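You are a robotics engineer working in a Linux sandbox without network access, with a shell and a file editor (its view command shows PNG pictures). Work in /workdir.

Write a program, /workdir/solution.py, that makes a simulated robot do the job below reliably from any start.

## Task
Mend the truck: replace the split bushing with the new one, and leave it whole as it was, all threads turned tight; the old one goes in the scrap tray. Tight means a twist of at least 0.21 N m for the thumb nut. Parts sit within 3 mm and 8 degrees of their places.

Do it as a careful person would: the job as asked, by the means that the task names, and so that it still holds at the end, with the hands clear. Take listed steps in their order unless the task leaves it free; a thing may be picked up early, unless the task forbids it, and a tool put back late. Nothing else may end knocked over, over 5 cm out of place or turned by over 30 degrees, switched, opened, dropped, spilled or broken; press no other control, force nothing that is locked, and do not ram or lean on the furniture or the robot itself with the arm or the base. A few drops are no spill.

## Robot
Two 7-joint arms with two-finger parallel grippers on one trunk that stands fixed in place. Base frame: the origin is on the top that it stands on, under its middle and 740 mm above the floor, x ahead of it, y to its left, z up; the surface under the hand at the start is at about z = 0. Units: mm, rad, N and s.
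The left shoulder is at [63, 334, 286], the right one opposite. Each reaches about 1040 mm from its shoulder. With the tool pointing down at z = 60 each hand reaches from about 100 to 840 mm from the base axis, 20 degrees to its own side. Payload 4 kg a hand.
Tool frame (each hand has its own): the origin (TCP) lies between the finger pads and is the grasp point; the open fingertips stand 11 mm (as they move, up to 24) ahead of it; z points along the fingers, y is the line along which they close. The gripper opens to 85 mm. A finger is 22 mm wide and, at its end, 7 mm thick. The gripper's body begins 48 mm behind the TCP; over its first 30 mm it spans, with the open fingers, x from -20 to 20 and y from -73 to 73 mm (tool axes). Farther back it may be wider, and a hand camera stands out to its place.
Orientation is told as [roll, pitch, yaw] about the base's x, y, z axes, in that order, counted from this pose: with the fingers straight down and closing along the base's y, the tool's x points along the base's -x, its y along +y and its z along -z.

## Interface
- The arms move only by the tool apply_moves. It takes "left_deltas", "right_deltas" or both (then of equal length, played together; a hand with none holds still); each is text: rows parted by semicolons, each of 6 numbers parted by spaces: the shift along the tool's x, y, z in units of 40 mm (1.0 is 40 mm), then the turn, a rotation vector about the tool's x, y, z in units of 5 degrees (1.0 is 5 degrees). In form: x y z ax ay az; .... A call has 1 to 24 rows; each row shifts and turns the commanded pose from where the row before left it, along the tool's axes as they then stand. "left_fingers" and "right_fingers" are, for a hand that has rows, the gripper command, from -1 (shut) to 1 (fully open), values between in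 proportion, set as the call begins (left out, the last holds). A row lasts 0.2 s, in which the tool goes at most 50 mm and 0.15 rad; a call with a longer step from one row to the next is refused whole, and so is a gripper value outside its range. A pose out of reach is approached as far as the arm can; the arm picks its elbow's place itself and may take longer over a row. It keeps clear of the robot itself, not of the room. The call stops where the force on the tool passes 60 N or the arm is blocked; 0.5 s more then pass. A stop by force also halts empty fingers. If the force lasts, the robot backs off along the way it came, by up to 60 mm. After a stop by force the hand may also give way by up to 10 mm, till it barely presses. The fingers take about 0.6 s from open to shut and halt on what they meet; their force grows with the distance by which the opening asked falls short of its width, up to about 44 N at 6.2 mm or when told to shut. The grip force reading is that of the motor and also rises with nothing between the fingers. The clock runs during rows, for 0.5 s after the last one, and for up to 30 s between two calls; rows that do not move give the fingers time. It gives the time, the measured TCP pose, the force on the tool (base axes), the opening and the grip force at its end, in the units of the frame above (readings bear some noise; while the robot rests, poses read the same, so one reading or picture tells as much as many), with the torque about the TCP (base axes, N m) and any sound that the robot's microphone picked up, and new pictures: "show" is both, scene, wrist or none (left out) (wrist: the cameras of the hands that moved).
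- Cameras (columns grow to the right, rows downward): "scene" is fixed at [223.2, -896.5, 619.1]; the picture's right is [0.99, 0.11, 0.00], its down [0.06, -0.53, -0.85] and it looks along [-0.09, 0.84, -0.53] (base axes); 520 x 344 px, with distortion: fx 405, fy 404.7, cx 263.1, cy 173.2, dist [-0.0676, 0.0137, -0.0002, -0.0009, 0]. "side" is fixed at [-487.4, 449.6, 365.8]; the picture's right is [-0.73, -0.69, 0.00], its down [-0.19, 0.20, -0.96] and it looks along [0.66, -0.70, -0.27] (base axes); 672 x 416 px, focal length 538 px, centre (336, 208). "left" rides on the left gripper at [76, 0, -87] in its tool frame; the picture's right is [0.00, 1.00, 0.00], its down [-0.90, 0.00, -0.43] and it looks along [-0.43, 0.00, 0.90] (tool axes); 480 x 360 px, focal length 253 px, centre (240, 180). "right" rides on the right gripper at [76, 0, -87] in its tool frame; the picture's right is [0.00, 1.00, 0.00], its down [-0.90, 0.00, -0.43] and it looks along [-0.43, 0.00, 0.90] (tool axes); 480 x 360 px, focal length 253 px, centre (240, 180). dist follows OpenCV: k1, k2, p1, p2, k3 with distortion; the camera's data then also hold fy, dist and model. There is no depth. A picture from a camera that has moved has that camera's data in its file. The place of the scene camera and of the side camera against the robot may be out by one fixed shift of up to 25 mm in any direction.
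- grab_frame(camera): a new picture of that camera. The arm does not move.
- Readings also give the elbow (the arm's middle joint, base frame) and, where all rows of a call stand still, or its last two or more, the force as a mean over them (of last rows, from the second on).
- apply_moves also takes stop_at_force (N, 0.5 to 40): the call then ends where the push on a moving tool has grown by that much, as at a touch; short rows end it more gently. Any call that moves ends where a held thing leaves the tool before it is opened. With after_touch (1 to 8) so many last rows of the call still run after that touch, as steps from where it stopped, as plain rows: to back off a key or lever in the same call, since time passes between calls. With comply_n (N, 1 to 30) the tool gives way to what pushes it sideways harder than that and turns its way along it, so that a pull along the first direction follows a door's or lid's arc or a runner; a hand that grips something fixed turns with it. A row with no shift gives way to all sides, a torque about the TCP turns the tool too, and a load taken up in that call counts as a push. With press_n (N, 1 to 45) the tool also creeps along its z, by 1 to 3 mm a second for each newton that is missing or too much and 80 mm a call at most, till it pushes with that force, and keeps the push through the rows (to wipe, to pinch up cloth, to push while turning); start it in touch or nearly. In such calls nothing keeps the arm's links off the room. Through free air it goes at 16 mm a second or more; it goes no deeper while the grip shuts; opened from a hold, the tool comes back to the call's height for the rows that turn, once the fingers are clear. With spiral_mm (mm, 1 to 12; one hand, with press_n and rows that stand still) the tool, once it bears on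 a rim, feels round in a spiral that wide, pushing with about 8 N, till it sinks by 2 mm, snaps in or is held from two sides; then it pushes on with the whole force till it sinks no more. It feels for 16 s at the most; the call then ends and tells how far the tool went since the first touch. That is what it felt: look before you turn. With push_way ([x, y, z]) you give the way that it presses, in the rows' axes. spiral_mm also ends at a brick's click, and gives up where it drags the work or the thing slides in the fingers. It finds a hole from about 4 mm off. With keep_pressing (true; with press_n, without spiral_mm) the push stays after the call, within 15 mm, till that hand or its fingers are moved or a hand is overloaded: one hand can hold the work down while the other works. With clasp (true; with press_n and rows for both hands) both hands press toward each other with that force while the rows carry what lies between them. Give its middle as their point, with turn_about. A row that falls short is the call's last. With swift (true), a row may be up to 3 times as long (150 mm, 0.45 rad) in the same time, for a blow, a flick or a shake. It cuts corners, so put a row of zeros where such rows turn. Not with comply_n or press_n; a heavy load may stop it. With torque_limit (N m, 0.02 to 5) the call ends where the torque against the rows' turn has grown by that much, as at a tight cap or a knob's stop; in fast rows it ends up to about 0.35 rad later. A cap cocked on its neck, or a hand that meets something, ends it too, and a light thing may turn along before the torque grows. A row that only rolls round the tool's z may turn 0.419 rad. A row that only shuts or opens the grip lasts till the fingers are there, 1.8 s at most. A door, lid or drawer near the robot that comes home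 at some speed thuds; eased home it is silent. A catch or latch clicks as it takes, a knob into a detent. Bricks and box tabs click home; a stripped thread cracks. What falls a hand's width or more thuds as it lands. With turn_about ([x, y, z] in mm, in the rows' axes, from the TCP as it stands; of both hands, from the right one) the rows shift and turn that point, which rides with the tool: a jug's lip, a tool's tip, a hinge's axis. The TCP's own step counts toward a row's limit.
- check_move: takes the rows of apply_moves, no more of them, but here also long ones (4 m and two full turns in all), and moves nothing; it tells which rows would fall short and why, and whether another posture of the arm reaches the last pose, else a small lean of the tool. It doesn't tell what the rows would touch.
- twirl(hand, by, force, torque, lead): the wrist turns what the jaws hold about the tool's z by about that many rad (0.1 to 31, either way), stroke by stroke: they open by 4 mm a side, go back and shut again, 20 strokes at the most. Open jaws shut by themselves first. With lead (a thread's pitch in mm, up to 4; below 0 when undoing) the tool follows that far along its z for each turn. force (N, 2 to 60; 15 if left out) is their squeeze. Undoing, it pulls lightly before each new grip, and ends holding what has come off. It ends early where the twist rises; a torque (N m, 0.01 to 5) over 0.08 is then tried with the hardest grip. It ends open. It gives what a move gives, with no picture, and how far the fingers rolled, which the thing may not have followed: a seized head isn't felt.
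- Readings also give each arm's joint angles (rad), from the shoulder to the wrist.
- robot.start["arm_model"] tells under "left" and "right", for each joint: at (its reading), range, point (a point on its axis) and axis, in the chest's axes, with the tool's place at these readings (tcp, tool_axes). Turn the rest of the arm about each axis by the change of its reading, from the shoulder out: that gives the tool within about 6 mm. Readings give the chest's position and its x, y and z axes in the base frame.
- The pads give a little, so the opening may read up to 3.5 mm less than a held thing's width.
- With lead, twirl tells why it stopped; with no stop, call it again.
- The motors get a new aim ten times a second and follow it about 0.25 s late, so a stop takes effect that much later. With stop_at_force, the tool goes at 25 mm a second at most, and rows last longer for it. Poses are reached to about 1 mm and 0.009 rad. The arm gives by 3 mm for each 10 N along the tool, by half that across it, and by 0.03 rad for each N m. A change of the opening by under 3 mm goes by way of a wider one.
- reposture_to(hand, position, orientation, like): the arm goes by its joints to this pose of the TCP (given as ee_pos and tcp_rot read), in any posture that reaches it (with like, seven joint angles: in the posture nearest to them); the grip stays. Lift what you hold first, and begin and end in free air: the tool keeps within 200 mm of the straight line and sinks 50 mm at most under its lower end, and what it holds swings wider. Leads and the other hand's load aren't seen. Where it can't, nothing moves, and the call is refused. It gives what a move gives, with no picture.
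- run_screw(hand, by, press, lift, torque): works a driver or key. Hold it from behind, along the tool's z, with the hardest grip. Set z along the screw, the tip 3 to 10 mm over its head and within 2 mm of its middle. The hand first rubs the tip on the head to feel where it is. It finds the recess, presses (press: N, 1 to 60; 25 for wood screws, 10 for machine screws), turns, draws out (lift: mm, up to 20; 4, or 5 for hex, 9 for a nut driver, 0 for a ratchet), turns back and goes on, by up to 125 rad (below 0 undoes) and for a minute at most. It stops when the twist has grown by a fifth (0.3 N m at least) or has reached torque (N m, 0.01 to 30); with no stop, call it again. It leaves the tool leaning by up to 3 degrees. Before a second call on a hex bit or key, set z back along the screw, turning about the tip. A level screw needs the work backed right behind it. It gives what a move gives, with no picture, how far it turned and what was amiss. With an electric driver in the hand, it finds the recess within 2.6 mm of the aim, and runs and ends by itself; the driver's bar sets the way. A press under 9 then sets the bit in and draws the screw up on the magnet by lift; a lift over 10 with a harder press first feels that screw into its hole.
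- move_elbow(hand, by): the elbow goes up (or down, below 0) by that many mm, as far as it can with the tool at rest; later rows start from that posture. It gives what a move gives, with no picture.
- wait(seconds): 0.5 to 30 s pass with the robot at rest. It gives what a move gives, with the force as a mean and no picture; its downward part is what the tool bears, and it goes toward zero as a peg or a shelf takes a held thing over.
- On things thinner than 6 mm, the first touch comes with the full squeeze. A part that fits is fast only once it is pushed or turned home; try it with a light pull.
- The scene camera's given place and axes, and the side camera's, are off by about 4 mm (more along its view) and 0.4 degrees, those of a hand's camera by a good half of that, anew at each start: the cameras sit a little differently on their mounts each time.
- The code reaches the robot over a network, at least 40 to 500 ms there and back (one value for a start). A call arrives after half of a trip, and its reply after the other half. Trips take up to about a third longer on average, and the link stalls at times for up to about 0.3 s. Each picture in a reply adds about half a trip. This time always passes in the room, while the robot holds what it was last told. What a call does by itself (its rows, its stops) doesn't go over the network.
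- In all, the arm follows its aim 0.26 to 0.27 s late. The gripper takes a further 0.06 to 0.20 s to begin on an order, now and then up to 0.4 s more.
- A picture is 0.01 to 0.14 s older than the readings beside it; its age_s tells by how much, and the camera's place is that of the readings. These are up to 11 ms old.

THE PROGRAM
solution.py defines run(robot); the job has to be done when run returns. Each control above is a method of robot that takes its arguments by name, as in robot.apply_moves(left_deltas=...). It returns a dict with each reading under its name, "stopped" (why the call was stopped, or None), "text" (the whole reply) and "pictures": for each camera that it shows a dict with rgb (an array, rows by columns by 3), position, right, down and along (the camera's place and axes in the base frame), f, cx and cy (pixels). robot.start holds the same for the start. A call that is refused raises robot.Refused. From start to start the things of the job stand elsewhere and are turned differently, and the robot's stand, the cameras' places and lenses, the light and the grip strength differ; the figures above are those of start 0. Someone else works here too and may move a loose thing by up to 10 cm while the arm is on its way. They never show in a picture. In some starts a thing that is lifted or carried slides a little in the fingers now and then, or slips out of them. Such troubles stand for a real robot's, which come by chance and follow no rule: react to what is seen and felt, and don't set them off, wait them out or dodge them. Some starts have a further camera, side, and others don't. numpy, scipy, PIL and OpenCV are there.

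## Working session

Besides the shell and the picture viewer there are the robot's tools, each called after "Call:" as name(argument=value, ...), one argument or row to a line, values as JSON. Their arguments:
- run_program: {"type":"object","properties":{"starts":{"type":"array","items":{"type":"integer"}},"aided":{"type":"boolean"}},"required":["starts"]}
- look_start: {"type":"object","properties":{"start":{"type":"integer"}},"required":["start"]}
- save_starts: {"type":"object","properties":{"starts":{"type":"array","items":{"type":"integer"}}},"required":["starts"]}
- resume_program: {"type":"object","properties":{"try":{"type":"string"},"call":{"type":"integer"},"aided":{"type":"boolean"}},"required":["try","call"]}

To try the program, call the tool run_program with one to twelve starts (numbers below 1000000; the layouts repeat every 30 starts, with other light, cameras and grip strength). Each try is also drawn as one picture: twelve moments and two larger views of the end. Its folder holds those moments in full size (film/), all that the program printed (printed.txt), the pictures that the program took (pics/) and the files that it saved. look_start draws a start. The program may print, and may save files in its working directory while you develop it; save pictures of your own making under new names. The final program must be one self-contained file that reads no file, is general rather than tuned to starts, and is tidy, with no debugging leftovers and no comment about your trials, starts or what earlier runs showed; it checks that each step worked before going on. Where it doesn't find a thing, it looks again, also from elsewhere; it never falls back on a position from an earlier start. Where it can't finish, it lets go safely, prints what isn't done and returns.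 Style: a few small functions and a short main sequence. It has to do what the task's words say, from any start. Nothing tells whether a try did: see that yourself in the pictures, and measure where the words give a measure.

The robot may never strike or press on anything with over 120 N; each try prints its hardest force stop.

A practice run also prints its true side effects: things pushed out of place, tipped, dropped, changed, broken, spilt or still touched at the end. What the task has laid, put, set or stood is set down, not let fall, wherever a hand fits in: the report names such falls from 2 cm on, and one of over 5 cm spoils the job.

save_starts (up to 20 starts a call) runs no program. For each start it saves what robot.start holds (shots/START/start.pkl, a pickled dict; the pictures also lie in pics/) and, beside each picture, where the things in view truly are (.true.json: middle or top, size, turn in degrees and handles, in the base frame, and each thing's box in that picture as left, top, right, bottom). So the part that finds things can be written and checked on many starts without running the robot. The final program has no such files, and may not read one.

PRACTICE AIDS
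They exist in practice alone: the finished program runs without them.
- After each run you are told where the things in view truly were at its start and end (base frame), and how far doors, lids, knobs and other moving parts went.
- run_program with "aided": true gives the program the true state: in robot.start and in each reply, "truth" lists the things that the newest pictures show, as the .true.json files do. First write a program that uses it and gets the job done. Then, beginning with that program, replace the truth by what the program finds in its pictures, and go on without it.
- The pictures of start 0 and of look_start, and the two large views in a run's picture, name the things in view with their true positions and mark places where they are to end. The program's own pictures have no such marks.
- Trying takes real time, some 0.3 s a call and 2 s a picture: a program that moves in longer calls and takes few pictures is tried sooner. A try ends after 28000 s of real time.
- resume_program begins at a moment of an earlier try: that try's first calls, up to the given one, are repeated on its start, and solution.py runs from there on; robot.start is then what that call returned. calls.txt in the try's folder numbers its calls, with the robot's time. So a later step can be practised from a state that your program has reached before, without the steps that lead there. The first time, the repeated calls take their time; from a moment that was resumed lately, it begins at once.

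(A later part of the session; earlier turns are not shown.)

```bash
cd /workdir && wc -l src/*.py && cat src/0_debug.py src/1_geo.py src/2_arm.py
```

```text
   22 src/0_debug.py
  112 src/1_geo.py
  147 src/2_arm.py
   94 src/3_view.py
  102 src/4_fit.py
  125 src/5_things.py
  442 src/6_job.py
 1044 total
import sys
import numpy as np
np.set_printoptions(suppress=True, precision=2, linewidth=250)
def log_move(a, n):
    r = a.reply
    extra = [l[:130] for l in r["text"].split("\n") if not l.startswith(("left_", "right_", "chest", "time", "left joints allow", "right joints allow", "truth"))]
    yaw, tilt = yaw_and_tilt(a.pose[:3, :3])
    f = sys._getframe(2); names = []
    while f and len(names) < 2 and f.f_code.co_name != "run":
        if f.f_code.co_name not in ("<genexpr>", "move", "play", "go", "<lambda>"): names.append(f.f_code.co_name)
        f = f.f_back
    print(f"{r['time']:6.1f} {'<'.join(names):20s} {a.side[0]}{n:3d} {a.position} e{(a.position - a.aim[:3, 3]).round(1)} y{yaw / DEG:.1f} t{np.linalg.norm(tilt) / DEG:.1f} F{a.force.round(1)} Tz{a.torque[2]} w{a.width} sw{a.swivel() / DEG:.0f} j{[round(x / DEG) for x in a.joints]}", in_hand(a), extra or "")
def show(p):
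    return None if p is None else f"{p[:3, 3].round(1)} {Rotation.from_matrix(p[:3, :3]).as_euler('xyz', True).round(1)}"
def log_truth(reply):
    t = [f"{t['name'].split()[-1 if 'bush' not in t['name'] else 0]}{[round(x) for x in t['centre']]}y{t['yaw']:.0f}t{t['tilt']}" for t in reply.get("truth", []) if any(k in t["name"] for k in ("bushing", "nut", "washer", "hanger"))]
    print(f"       look", " ".join(t))
def in_hand(a):
    for t in a.reply.get("truth", []):
        if a.load and t["name"] == a.load.name:
            return f"H{carry(inv(a.pose), t['centre']).round(1)}t{t['tilt']}"
    return ""
"""Replaces the split bushing of a skateboard truck and builds the truck up again.

Poses are 4x4 matrices in the base frame (mm, rad). Things are found in the hand cameras'
pictures, by fitting their edges.
"""
import contextlib
import functools
import itertools
import math

import cv2
import numpy as np
from numpy.linalg import inv, norm
from scipy import ndimage
from scipy.signal import fftconvolve
from scipy.spatial.transform import Rotation

TAU = 2 * math.pi
DEG = math.pi / 180
X, Y, UP = np.eye(3)
DOWN = np.diag([-1.0, 1.0, -1.0])
STILL = np.zeros(6)

# The robot: link lengths, the shut fingertips' lead, and points on the hand's hull (tool frame).
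WRIST, UPPER_ARM, FOREARM, TIPS = 310.0, 421.0, 314.0, 23.9
HAND = np.array([(x, side * y, z) for side in (-1, 1) for xs, y, z in (
    ((-11, 11), 22, 22), ((-15, 15), 50, -12), ((-25, 0, 25), 73, -50), ((60, 100), 45, -75), ((100,), 10, -75),
    ((-40, 40), 30, -120), ((-40, 40), 30, -180), ((-40, 40), 30, -240), ((-45, 45), 35, -310)) for x in xs])

# The truck: heights on the kingpin, its thread, and the axle as seen from the hanger's ring.
PIN_TOP, THREAD_TOP, PITCH = 94.6, 88.0, 1.5
AXLE = np.array([32.8, 0.0, 11.5])
TIGHT = 0.33

# The wrist's roll at the two ends of a stroke on the nut.
WOUND, UNWOUND = 300 * DEG, 60 * DEG

# How far from a guessed outline an edge is sought (pixels), round by round.
NEAR = (5, 4, 3, 2.5, 2, 1.5, 1.5)
FAR = (14, 14, 10, 10, 7) + NEAR


class Trouble(Exception):
    """A step did not work."""


def turn(vector):
    return Rotation.from_rotvec(np.array(vector, float)).as_matrix()


def way(angle):
    return np.array([math.cos(angle), math.sin(angle), 0.0])


def frame(position=(0, 0, 0), axes=np.eye(3)):
    pose = np.eye(4)
    pose[:3, :3], pose[:3, 3] = axes, position
    return pose


def shifted(pose, shift):
    return frame(pose[:3, 3] + shift, pose[:3, :3])


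def at_height(pose, z):
    return shifted(pose, (z - pose[2, 3]) * UP)


def backed(tool, distance):
    return shifted(tool, -distance * tool[:3, 2])


def spun(pose, angle):
    return pose @ frame(axes=turn(UP * angle))


def carry(pose, points):
    return np.asarray(points, float) @ pose[:3, :3].T + pose[:3, 3]


def step_of(row):
    return frame(row[:3], turn(row[3:]))


def row_between(start, end):
    step = inv(start) @ end
    return np.r_[step[:3, 3], Rotation.from_matrix(step[:3, :3]).as_rotvec()]


def alike(pose, other, distance, angle):
    row = row_between(pose, other)
    return norm(row[:3]) < distance and norm(row[3:]) < angle


def attitude(yaw, lean=0.0):
    """Tool axes with the fingers down, leaning about their closing line (camera side up)."""
    return turn(UP * yaw) @ turn(Y * lean) @ DOWN


def yaw_and_tilt(axes):
    hinge = np.cross(-UP, axes[:, 2])
    tilt = hinge / max(norm(hinge), 1e-9) * math.atan2(norm(hinge), -axes[2, 2])
    level = turn(-tilt) @ axes
    return math.atan2(-level[1, 0], -level[0, 0]), tilt


def arm_pitches(radius, height):
    """How far upper arm and forearm point above the level, for a wrist at this place from the shoulder."""
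    span, pitch = math.hypot(radius, height), math.atan2(height, radius)
    upper, fore = (math.acos(np.clip((a**2 + span**2 - b**2) / (2 * a * span), -1, 1))
                   for a, b in ((UPPER_ARM, FOREARM), (FOREARM, UPPER_ARM)))
    return pitch + upper, pitch - fore


class Arm:
    """One arm: its readings, the pose that it was last told to take, what it holds, and its moves."""

    def __init__(self, robot, side):
        self.robot, self.side = robot, side
        self.shoulder = np.array([60.0, 330.0 if side == "left" else -330.0, 286.0])
        self.camera_error = STILL
        self.load = self.held = None
        self.read(robot.start)
        self.aim = self.pose
        self.home = at_height(self.pose, max(self.position[2], 350))

    def read(self, reply):
        def value(name):
            return np.array(reply[f"{self.side}_{name}"], float)
        self.reply = reply
        self.position, self.width, self.elbow = value("ee_pos"), float(value("width")), value("elbow")
        self.pose = frame(self.position, Rotation.from_euler("xyz", value("tcp_rot")).as_matrix() @ DOWN)
        self.joints, self.force = value("joint angles"), value("ft_force")
        self.torque = value("torque")  #DEBUG

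    def look(self):
        reply = self.robot.grab_frame(camera=self.side)
        log_truth(reply)  #DEBUG
        return View(reply["pictures"][self.side], self.camera_error)

    def polar(self, pose):
        """The wrist's place about the shoulder (radius, bearing, height), the hand's roll and its tilt."""
        wrist = pose[:3, 3] - WRIST * pose[:3, 2] - self.shoulder
        bearing = math.atan2(wrist[1], wrist[0])
        yaw, tilt = yaw_and_tilt(pose[:3, :3])
        return np.r_[math.hypot(*wrist[:2]), bearing, wrist[2], (yaw - bearing) % TAU, tilt]

    def from_polar(self, p):
        axes = turn(p[4:]) @ attitude(p[1] + p[3])
        return frame(self.shoulder + p[0] * way(p[1]) + p[2] * UP + WRIST * axes[:, 2], axes)

    def upright(self, position, roll):
        """The tool's pose with the fingers straight down and the wrist rolled this far."""
        return frame(position, attitude(self.polar(frame(position, DOWN))[1] + roll))

    def reaches(self, pose):
        radius, bearing, height, roll = self.polar(pose)[:4]
        span = math.hypot(radius, height)
        if not (252 < span < 715 and radius > 150 and 28 * DEG < roll < 332 * DEG and abs(bearing) < 2.4):
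            return False
        pitch = arm_pitches(radius, height)[1]
        return (math.cos(pitch) * way(bearing) + math.sin(pitch) * UP) @ pose[:3, 2] > math.cos(1.95)

    def path(self, start, end, step=45.0):
        """Poses from start to end, round the shoulder and within the wrist's range."""
        a, b = self.polar(start), self.polar(end)
        count = max(1, math.ceil(norm(end[:3, 3] - start[:3, 3]) / step))
        while True:
            poses = [self.from_polar(a + (b - a) * i / count) for i in range(count + 1)]
            rows = np.array([row_between(p, q) for p, q in zip(poses, poses[1:])])
            excess = max(norm(rows[:, :3], axis=1).max() / step, norm(rows[:, 3:], axis=1).max() / 0.145)
            if excess < 1.001:
                return poses
            count = math.ceil(count * excess)

    def deltas(self, rows):
        unit = np.repeat([40.0, 5 * DEG], 3)
        return {f"{self.side}_deltas": "; ".join(" ".join(f"{v:.6f}" for v in row / unit) for row in rows)}

    def can_follow(self, waypoints):
        poses = [self.aim]
        for waypoint in waypoints:
            leg = self.path(poses[-1], waypoint)[1:]
            poses += leg[::-math.ceil(len(leg) / 6)][::-1]
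        rows = [row_between(p, q) for p, q in zip(poses, poses[1:])]
        text = self.robot.check_move(**self.deltas(rows))["text"]
        print("       check", show(waypoints[-1]), text.split("\n")[-1][:160])  #DEBUG
        return "fall short" not in text

    def play(self, rows, **options):
        """Runs the rows and tells whether they were stopped or fell short."""
        self.read(self.robot.apply_moves(**self.deltas(rows), **options))
        for row in rows:
            self.aim = self.aim @ step_of(row)
        stopped = bool(self.reply["stopped"]) or "as far as the arm can" in self.reply["text"]
        log_move(self, len(rows))  #DEBUG
        if stopped:
            self.aim = self.pose
        elif np.any(rows) and norm(self.force[:2]) < 2 and -6 < self.force[2] < 2:
            self.aim = self.aim @ step_of(0.3 * row_between(self.aim, self.pose))
        if self.load and (self.width < self.load.width - 7 or "left the tool" in self.reply["text"]):
            part, self.load = self.load, None
            part.pose, part.lost = self.pose @ self.held, True
            raise Trouble(f"the {part.name} has slipped out of the fingers")
        return stopped

    def move(self, target, step=45.0, **options):
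        poses = self.path(self.aim, target, step)
        rows = [row_between(p, q) for p, q in zip(poses, poses[1:])] + [STILL]
        return any(self.play(rows[i:i + 24], **options) for i in range(0, len(rows), 24))

    def feel(self, target, force, step=4.0):
        """Moves slowly towards the target and tells whether a touch ended that."""
        return self.move(target, step, stop_at_force=force)

    def go(self, target, step=45.0, within=4.0):
        for _ in range(3):
            if alike(self.pose, target, within, within * 0.7 * DEG):
                return
            self.move(target, step)
        if not alike(self.pose, target, 4.0, 3 * DEG):
            raise Trouble(f"the {self.side} hand does not get to {target[:3, 3].round()}")

    def roll(self, angle, **options):
        """Turns the tool about its z; a positive angle winds a nut on."""
        count = max(1, math.ceil(abs(angle) / 0.25))
        return self.play([np.r_[0, 0, 0, 0, 0, angle / count]] * count, **options)

    def fingers(self, width):
        self.play([STILL], **{f"{self.side}_fingers": width / 42.5 - 1})

    def shut_on(self, part):
        self.fingers(0)
        return abs(self.width - part.width) < 2.6

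    def release(self):
        """Opens the fingers and draws them back from what they held."""
        if self.load:
            self.load.pose, self.load = self.pose @ self.held, None
        self.fingers(min(self.width + 13, 85))
        self.move(backed(self.aim, 60), 20)

    def swivel(self):  #DEBUG
        line = self.position - WRIST * self.pose[:3, 2] - self.shoulder  #DEBUG
        aside, elbow = np.cross(UP, line) / norm(line[:2]), self.elbow - self.shoulder  #DEBUG
        return math.atan2(elbow @ aside, elbow @ np.cross(line / norm(line), aside))  #DEBUG

    def settle(self):
        """Brings the elbow back over the line from shoulder to wrist, where it has drifted aside."""
        if abs(self.joints[2]) < 0.6:
            return
        radius, bearing, height, roll = self.polar(self.aim)[:4]
        upper, fore = arm_pitches(radius, height)
        mirror = -1 if self.side == "left" else 1
        like = [mirror * bearing, math.pi / 2 - upper, 0, upper - fore, 0, math.pi / 2 + fore, mirror * (roll - math.pi)]
        angles = Rotation.from_matrix(self.aim[:3, :3] @ DOWN).as_euler("xyz")
        with contextlib.suppress(self.robot.Refused):
            self.read(self.robot.reposture_to(hand=self.side, position=self.aim[:3, 3].tolist(), orientation=angles.tolist(), like=like))
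            log_move(self, 0)  #DEBUG
```

```bash
cd /workdir && cat src/3_view.py src/4_fit.py src/5_things.py
```

```text
class View:
    """A picture of a hand camera with masks of its colours, and the camera's corrected pose."""

    def __init__(self, picture, error):
        axes = np.c_[picture["right"], picture["down"], picture["along"]]
        self.pose = frame(picture["position"], Rotation.from_matrix(axes).as_matrix()) @ step_of(error)
        self.focal, self.centre = picture["f"], np.array([picture["cx"], picture["cy"]]) - 0.5
        rgb = cv2.GaussianBlur(picture["rgb"].astype(np.float32), (0, 0), 0.7)
        self.tone = np.sqrt(rgb)
        hue, saturation, value = cv2.split(cv2.cvtColor(rgb, cv2.COLOR_RGB2HSV))
        self.table = table_mask(rgb)
        light = value / np.median(value[self.table] if self.table.any() else value)
        warm = (hue > 17) & (hue < 52)
        self.orange, self.wood = warm & (saturation > 0.62), warm & (saturation > 0.33)
        self.brown = self.wood & (saturation < 0.75) & (light < 1.3)
        self.red = ((hue < 17) | (hue > 340)) & (saturation > 0.42)
        self.teal = (hue > 115) & (hue < 185) & (saturation > 0.2) & ~self.table
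        self.black = (light < 0.55) | ((saturation < 0.13) & (light < 1.2))
        self.steel = (light > 0.45) & (saturation < 0.5)

    def project(self, points):
        local = (points - self.pose[:3, 3]) @ self.pose[:3, :3]
        return self.centre + self.focal * local[..., :2] / np.maximum(local[..., 2:], 1.0)

    def onto_level(self, pixels, z):
        rays = np.insert((np.atleast_2d(pixels) - self.centre) / self.focal, 2, 1.0, axis=1) @ self.pose[:3, :3].T
        return self.pose[:3, 3] + rays * (z - self.pose[2, 3]) / np.minimum(rays[:, 2:], -0.05)


def sample(image, pixels, outside=0.0):
    flat = np.clip(pixels.reshape(-1, pixels.shape[-2], 2), -9, 9999).astype(np.float32)
    values = cv2.remap(image.astype(np.float32, copy=False), flat, None, cv2.INTER_LINEAR, borderValue=[outside] * 3)
    return values.reshape(pixels.shape[:-1] + image.shape[2:])


def table_mask(rgb):
    """The pixels that show the bare, blue-grey table."""
    red, green, blue = cv2.split(np.log(cv2.GaussianBlur(rgb, (0, 0), 1.0) + 4))
    cool, greenish = blue - red, green - (red + blue) / 2
    mask = (cool > 0.05) & (greenish < 0.2) & (rgb.max(2) > 30)
    for _ in range(2):
        if mask.any():
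            usual = [np.median(channel[mask]) for channel in (cool, greenish, green)]
            mask = (cool > usual[0] - 0.13) & (abs(greenish - usual[1]) < 0.09) & (abs(green - usual[2]) < 0.5)
    return ndimage.binary_opening(mask, iterations=2, border_value=1)


class Bench:
    """Maps of the table: where it is bare, and how high the things on it may be."""

    CELL, TOP = 10.0, 280.0
    CORNER = np.array([-300.0, -1000.0])
    CELLS = np.dstack(np.mgrid[0:130, 0:180]) * CELL + CORNER
    LEVELS = np.arange(0, TOP + 50, CELL)

    def __init__(self):
        self.seen_through = np.zeros((len(self.LEVELS), *self.CELLS.shape[:2]), bool)
        self.votes, self.low = np.zeros((2, *self.CELLS.shape[:2]))
        self.height = self.bare = None

    def add(self, view):
        """Space is free where the table is seen through it; wood and the red tray are low."""
        pixels = view.project(np.stack([np.insert(self.CELLS, 2, z, axis=2) for z in self.LEVELS]))
        table = sample(view.table, pixels, outside=-9)
        table[:, norm(self.CELLS - view.pose[:2, 3], axis=2) > 650] = -9
        clear_of_fingers = (table[0] >= 0) & (pixels[0, ..., 1] < 210)
        self.seen_through |= table > 0.9
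        self.votes += np.where(table[0] > 0.5, 1.0, -0.6 * clear_of_fingers)
        self.low += (sample(view.wood | view.red, pixels[1]) - 0.4) * clear_of_fingers
        self.bare = ndimage.binary_opening(self.votes > 0.5, iterations=2)
        outline = cv2.convexHull(np.argwhere(self.bare.T).astype(np.int32))
        on_table = cv2.fillConvexPoly(np.zeros(self.bare.shape, np.uint8), outline, 1) > 0
        clear = ndimage.minimum_filter1d(self.seen_through, 4, axis=0, origin=-2)
        height = np.where(clear.any(0), np.minimum(self.LEVELS[clear.argmax(0)], self.TOP), self.TOP)
        low = ndimage.binary_dilation(ndimage.binary_opening(self.low > 0.2), iterations=2)
        height = np.where(on_table & low & (self.votes < 0.5), np.minimum(height, 20), height)
        self.height = ndimage.maximum_filter(np.where(on_table, height, self.TOP), 3)

    def lower(self, pose, corner, opposite, height):
        """Notes that nothing unknown stands higher than this within a rectangle about the pose."""
        local = carry(inv(pose), np.insert(self.CELLS, 2, 0, axis=2))[..., :2]
        inside = ((local > corner) & (local < opposite)).all(2)
        self.height[inside] = np.minimum(self.height[inside], height)

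    def cells(self, points):
        cells = np.round((points[..., :2] - self.CORNER) / self.CELL).astype(int)
        return tuple(np.moveaxis(np.clip(cells, 0, np.array(self.votes.shape) - 1), -1, 0))

    def heights_of(self, points):
        heights = np.zeros(self.votes.shape)
        np.maximum.at(heights, self.cells(points), points[:, 2])
        return ndimage.maximum_filter(heights, 3)


def rim(centre, normal, radius, hole=False):
    """Outline of a round face that looks along normal: gives points and tangents as seen from an eye."""
    centre, normal = np.array(centre, float), np.array(normal, float)
    angles = np.linspace(0, TAU, 36, endpoint=False)[:, None]
    spokes = np.cos(angles) * X + np.sin(angles) * np.cross(normal, X)

    def seen(eye):
        points = centre + radius * spokes
        visible = ((eye - points) @ normal > 0) | ((((eye - points) * spokes).sum(1) > 0) & (not hole))
        return points[visible], np.cross(normal, spokes)[visible]
    return seen


def barrel(start, end, radius):
    """The two flanks of a cylinder, as seen from an eye."""
    line = np.linspace(start, end, 9)
    axis = (line[-1] - line[0]) / norm(line[-1] - line[0])

    def seen(eye):
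        across = np.cross(axis, eye - line[0])
        distance = norm(across)
        towards, sine = np.cross(across, axis) / distance, min(radius / distance, 1.0)
        flanks = [line + radius * (sine * towards + side * math.sqrt(1 - sine**2) * across / distance) for side in (-1, 1)]
        return np.concatenate(flanks), np.tile(axis, (2 * len(line), 1))
    return seen


def straight(start, end):
    line = np.linspace(start, end, 9)
    return lambda eye: (line, np.tile((line[-1] - line[0]) / norm(line[-1] - line[0]), (len(line), 1)))


def rectangle(left, right, half_width, z):
    """The straight stretches of a level rectangle's sides."""
    corners = np.array([(left, -half_width, z), (left, half_width, z), (right, half_width, z), (right, -half_width, z)])
    return [straight(0.85 * a + 0.15 * b, 0.15 * a + 0.85 * b) for a, b in zip(corners, np.roll(corners, 1, axis=0))]


def outline(view, shape, pose):
    """The shape's visible edge points (in its own frame), their pixels and the edges' normals there."""
    eye = carry(inv(pose), view.pose[:3, 3])
    points, tangents = map(np.concatenate, zip(*(edge(eye) for edge in shape)))
    pixels = view.project(carry(pose, points))
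    along = view.project(carry(pose, points + 0.1 * tangents)) - pixels
    normals = along[:, ::-1] * [1, -1] / (norm(along, axis=1, keepdims=True) + 1e-9)
    inside = ((pixels > 3) & (pixels < 2 * view.centre - 3)).all(1)
    return points[inside], pixels[inside], normals[inside]


def nearest_edges(view, pixels, normals, reach):
    """For each pixel, how far along its normal the picture has an edge, and how clear (0 to 1) that is."""
    offsets = np.arange(-reach - 1, reach + 1.01, 0.25)
    profiles = sample(view.tone, pixels[:, None] + offsets[:, None] * normals[:, None])
    slope = norm(profiles[:, 4:] - profiles[:, :-4], axis=2)
    peaks = (slope[:, 1:-1] >= slope[:, :-2]) & (slope[:, 1:-1] >= slope[:, 2:])
    offsets, slope = offsets[3:-3], slope[:, 1:-1] * peaks
    best = (np.sqrt(slope) * np.exp(-0.5 * (offsets / reach) ** 2)).argmax(1)
    strength = slope[np.arange(len(best)), best]
    return offsets[best], strength**2 / (strength**2 + 0.15**2)


def fit(views, shape, pose, leeway, camera_leeway=STILL, reaches=NEAR):
    """Moves the shape (and the camera on its mount) until its outline lies on the pictures' edges.

    The leeways tell how far off pose and camera may be, in mm and rad along their own axes.
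    Gives the pose, the share of the outline that lies on an edge, and the camera's correction.
    """
    scale = np.r_[leeway, camera_leeway]
    change, support = np.zeros(12), 0.0

    def pixels_of(view, points, change):
        camera = view.pose @ inv(step_of(scale[6:] * change[6:])) @ inv(view.pose)
        return view.project(carry(camera @ pose @ step_of(scale[:6] * change[:6]), points))

    for reach in reaches:
        slopes, gaps, weights = [], [], []
        for view in views:
            points, _, normals = outline(view, shape, pose @ step_of(scale[:6] * change[:6]))
            if len(points):
                pixels = pixels_of(view, points, change)
                gap, weight = nearest_edges(view, pixels, normals, reach)
                moves = [pixels_of(view, points, change + 1e-3 * unit) - pixels for unit in np.eye(12)]
                slopes.append((np.array(moves) * normals).sum(2).T * 1e3)
                gaps.append(gap), weights.append(weight)
        if not gaps:
            break
        slopes, gaps, weights = map(np.concatenate, (slopes, gaps, weights))
        support = np.sum(weights * (abs(gaps) < 0.9)) / max(len(gaps), 40)
        step = np.zeros(12)
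        for _ in range(4):
            trust = weights / (1 + ((gaps - slopes @ step) / (0.3 * reach)) ** 2) ** 2 / (0.5 * reach) ** 2
            step = np.linalg.solve(slopes.T @ (trust[:, None] * slopes) + np.eye(12), slopes.T @ (trust * gaps) - change)
        change += step
    return pose @ step_of(scale[:6] * change[:6]), support, scale[6:] * change[6:]


def best_fit(views, shape, guesses, leeway, reaches):
    """The best of the fits from several first guesses, and its support."""
    fits = [fit(views, shape, guess, leeway, reaches=reaches)[:2] for guess in guesses]
    return max(fits, key=lambda result: result[1], default=(None, 0.0))


def blobs(view, mask, level, least, most):
    """Outlines, on that level, of a mask's patches with an area between least and most (mm2)."""
    labels, count = ndimage.label(ndimage.binary_opening(mask, iterations=2))
    patches = [view.onto_level(np.argwhere(labels == i + 1)[:, ::-1], level)[:, :2] for i in range(count)]
    hulls = [cv2.convexHull(patch.astype(np.float32)) for patch in patches]
    return [hull for hull in hulls if least < cv2.contourArea(hull) < most]


def wheel_pairs(view, level):
    """Frames on the table midway between two teal wheels, with y along their axle, facing either way."""
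    wheels = [np.r_[cv2.minAreaRect(hull)[0], 0] for hull in blobs(view, view.teal, level, 900, 9000)]
    return [frame((a + b) / 2, turn(UP * math.atan2(a[0] - b[0], b[1] - a[1])))
            for a in wheels for b in wheels if 140 < norm(a - b) < 220]


def wheel_edges(middle):
    edges = []
    for out in (Y, -Y):
        edges += [barrel(middle + 80 * out, middle + 104 * out, 32.5), barrel(middle + 67 * out, middle + 70 * out, 10.4),
                  rim(middle + 70.7 * out, -out, 28.7, hole=True), rim(middle + 108.8 * out, out, 31.3)]
    return edges


class Thing:
    """Something to be found in pictures, from first guesses and by the fit of its edges."""

    pose, lost, leeway, reaches = None, False, (10, 10, 0, 0, 0, 0.1), FAR

    def find(self, view):
        """Its pose in the view, or None, and how well that fits."""
        pose, support = best_fit([view], self.shape, self.guesses(view), self.leeway, self.reaches)
        print(f"       find {self.name}: {support:.2f}", show(pose), getattr(self, "scores", ""))  #DEBUG
        return (pose, support) if support > 0.42 else (None, 0.0)


class Truck(Thing):
    """The whole truck: origin on the table under the kingpin, x towards the axle."""

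    name, axle = "truck", AXLE + 55 * UP
    shape = (wheel_edges(axle) + rectangle(-39.8, 89.6, 49.66, 16.5)
             + [rim(92.95 * UP, UP, 14.5), rim(PIN_TOP * UP, UP, 4.27, hole=True)])

    def guesses(self, view):
        return [pair @ frame(-AXLE[0] * X) for pair in wheel_pairs(view, self.axle[2])]


class Tray(Thing):
    name, floor = "scrap tray", 4.0
    shape = rectangle(-55, 55, 45, 28)

    def guesses(self, view):
        boxes = [cv2.minAreaRect(hull) for hull in blobs(view, view.red, 28, 5000, 16000)]
        return [frame((*middle, 0), turn(UP * (angle + 90 * (size[1] > size[0])) * DEG)) for middle, size, angle in boxes]


class Hanger(Thing):
    """Origin under the middle of its ring, x towards the axle and the tail by which it is held."""

    name, seat, height, width, opening, room = "wheel hanger", 55.0, 6.0, 23.5, 36.0, 25.0
    leeway, grip_leeway = (8, 8, 5, 0.03, 0.12, 0.1), (2, 1, 4, 0.02, 0.07, 0.02)
    turns = pin_turns = (0.0,)
    leans, pin_lean = (12.5 * DEG,), 13 * DEG
    shape = wheel_edges(AXLE) + [rim(5.85 * UP, UP, 17.65, hole=True), rim(5.85 * UP, UP, 5.45, hole=True),
                                 straight((59.3, -9, 9.2), (59.3, 9, 9.2))]
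    bulk = np.array([AXLE + (x, side * y, z) for x, z in ((-30, 10), (-15, 28), (15, 28), (30, 10), (0, -32))
                     for y in (72, 90, 108) for side in (-1, 1)]
                    + [AXLE + (0, y, 12) for y in range(-60, 61, 20)] + [(-12, 0, 6), (8, 0, 6), (55, 0, 10)])
    lying = frame(32.5 * UP, turn(Y * -24 * DEG)) @ frame(-AXLE)

    def guesses(self, view):
        return [self.pose] + [pair @ self.lying for pair in wheel_pairs(view, 32.5)]

    def grip(self, lean):
        return frame(AXLE, attitude(0, lean)) @ frame((-26, 0, -4))


class Ring(Thing):
    """A round part with a hole: origin in the middle of its underside."""

    room, lying, reaches = 40.0, np.eye(4), NEAR
    leeway, grip_leeway = (5, 5, 12, 0, 0, 0), (2, 0.5, 0.5, 0, 0.02, 0)
    turns = np.arange(12) * 30 * DEG

    def __init__(self, name, colour, seat, height, width, radii, bevel=0.5, lift=1.2, pin_turns=turns, pin_lean=31 * DEG):
        self.name, self.colour, self.seat, self.height, self.width = name, colour, seat, height, width
        self.radius, self.lift, self.pin_turns, self.pin_lean = radii[0], lift, pin_turns, pin_lean
        self.opening = width + 15
        self.leans = [lean for lean in np.array([0, 5, -5, 10, -10, 20, -20, 30, -30]) * DEG
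                      if lift + 11 * abs(math.sin(lean)) < height - 3]
        self.shape = [rim((height - bevel) * UP, UP, radii[0]), rim((height - 0.2) * UP, UP, 4.85, hole=True),
                      rim((bevel - 0.3) * UP, -UP, radii[1])]
        self.bulk = np.array([(x, y, z) for x in (-9, 9) for y in (-9, 9) for z in (0, height)])

    def guesses(self, view):
        """Places where the view, seen from straight above, has two concentric rims with this colour between."""
        centre = view.onto_level(view.centre, self.height)[0]
        step = 0.9 * norm(centre - view.pose[:3, 3]) / view.focal
        offsets = np.dstack([*np.mgrid[-330:331, -330:331], np.zeros((661, 661))]) * step
        pixels = view.project(centre + offsets)
        down, across = np.gradient(sample(view.tone, pixels), axis=(0, 1))
        slopes = down + 1j * across
        edges = (slopes**2).sum(2) / ((abs(slopes) ** 2).sum(2) + 0.2**2)
        span = int(self.radius / step) + 4
        spokes = (offsets[..., 0] + 1j * offsets[..., 1])[330 - span:331 + span, 330 - span:331 + span]
        outer, inner = (np.exp(-((abs(spokes) - radius) / step) ** 2) for radius in (self.radius, 4.85))
        rims = (0.6 * outer / outer.sum() + 0.4 * inner / inner.sum()) * np.exp(-2j * np.angle(spokes))
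        face = (abs(spokes) > 6) & (abs(spokes) < self.radius - 1)
        coloured = fftconvolve(sample(getattr(view, self.colour), pixels), face / face.sum(), "same")
        score = fftconvolve(edges, rims, "same").real * np.minimum(coloured / 0.7, 1)
        peaks = np.argwhere((score == ndimage.maximum_filter(score, span)) & (score > max(0.3, 0.7 * score.max())))
        self.scores = [round(float(score[tuple(p)]), 2) for p in peaks] or round(float(score.max()), 2)  #DEBUG
        return [frame(centre + offsets[tuple(peak)] - self.height * UP) for peak in peaks[:6]]

    def find(self, view):
        pose, support = super().find(view)
        if pose is not None and pose[2, 3] < 5:
            pose = fit([view], self.shape, frame(view.onto_level(view.project(pose[:3, 3] + self.height * UP), self.height)[0]
                                                 - self.height * UP), (3, 3, 0, 0, 0, 0))[0]
        return pose, support

    def grip(self, lean):
        """The tool's pose with the fingertips just above the part's underside."""
        return backed(frame((self.lift + 11 * abs(math.sin(lean))) * UP, attitude(0, lean)), TIPS)
```

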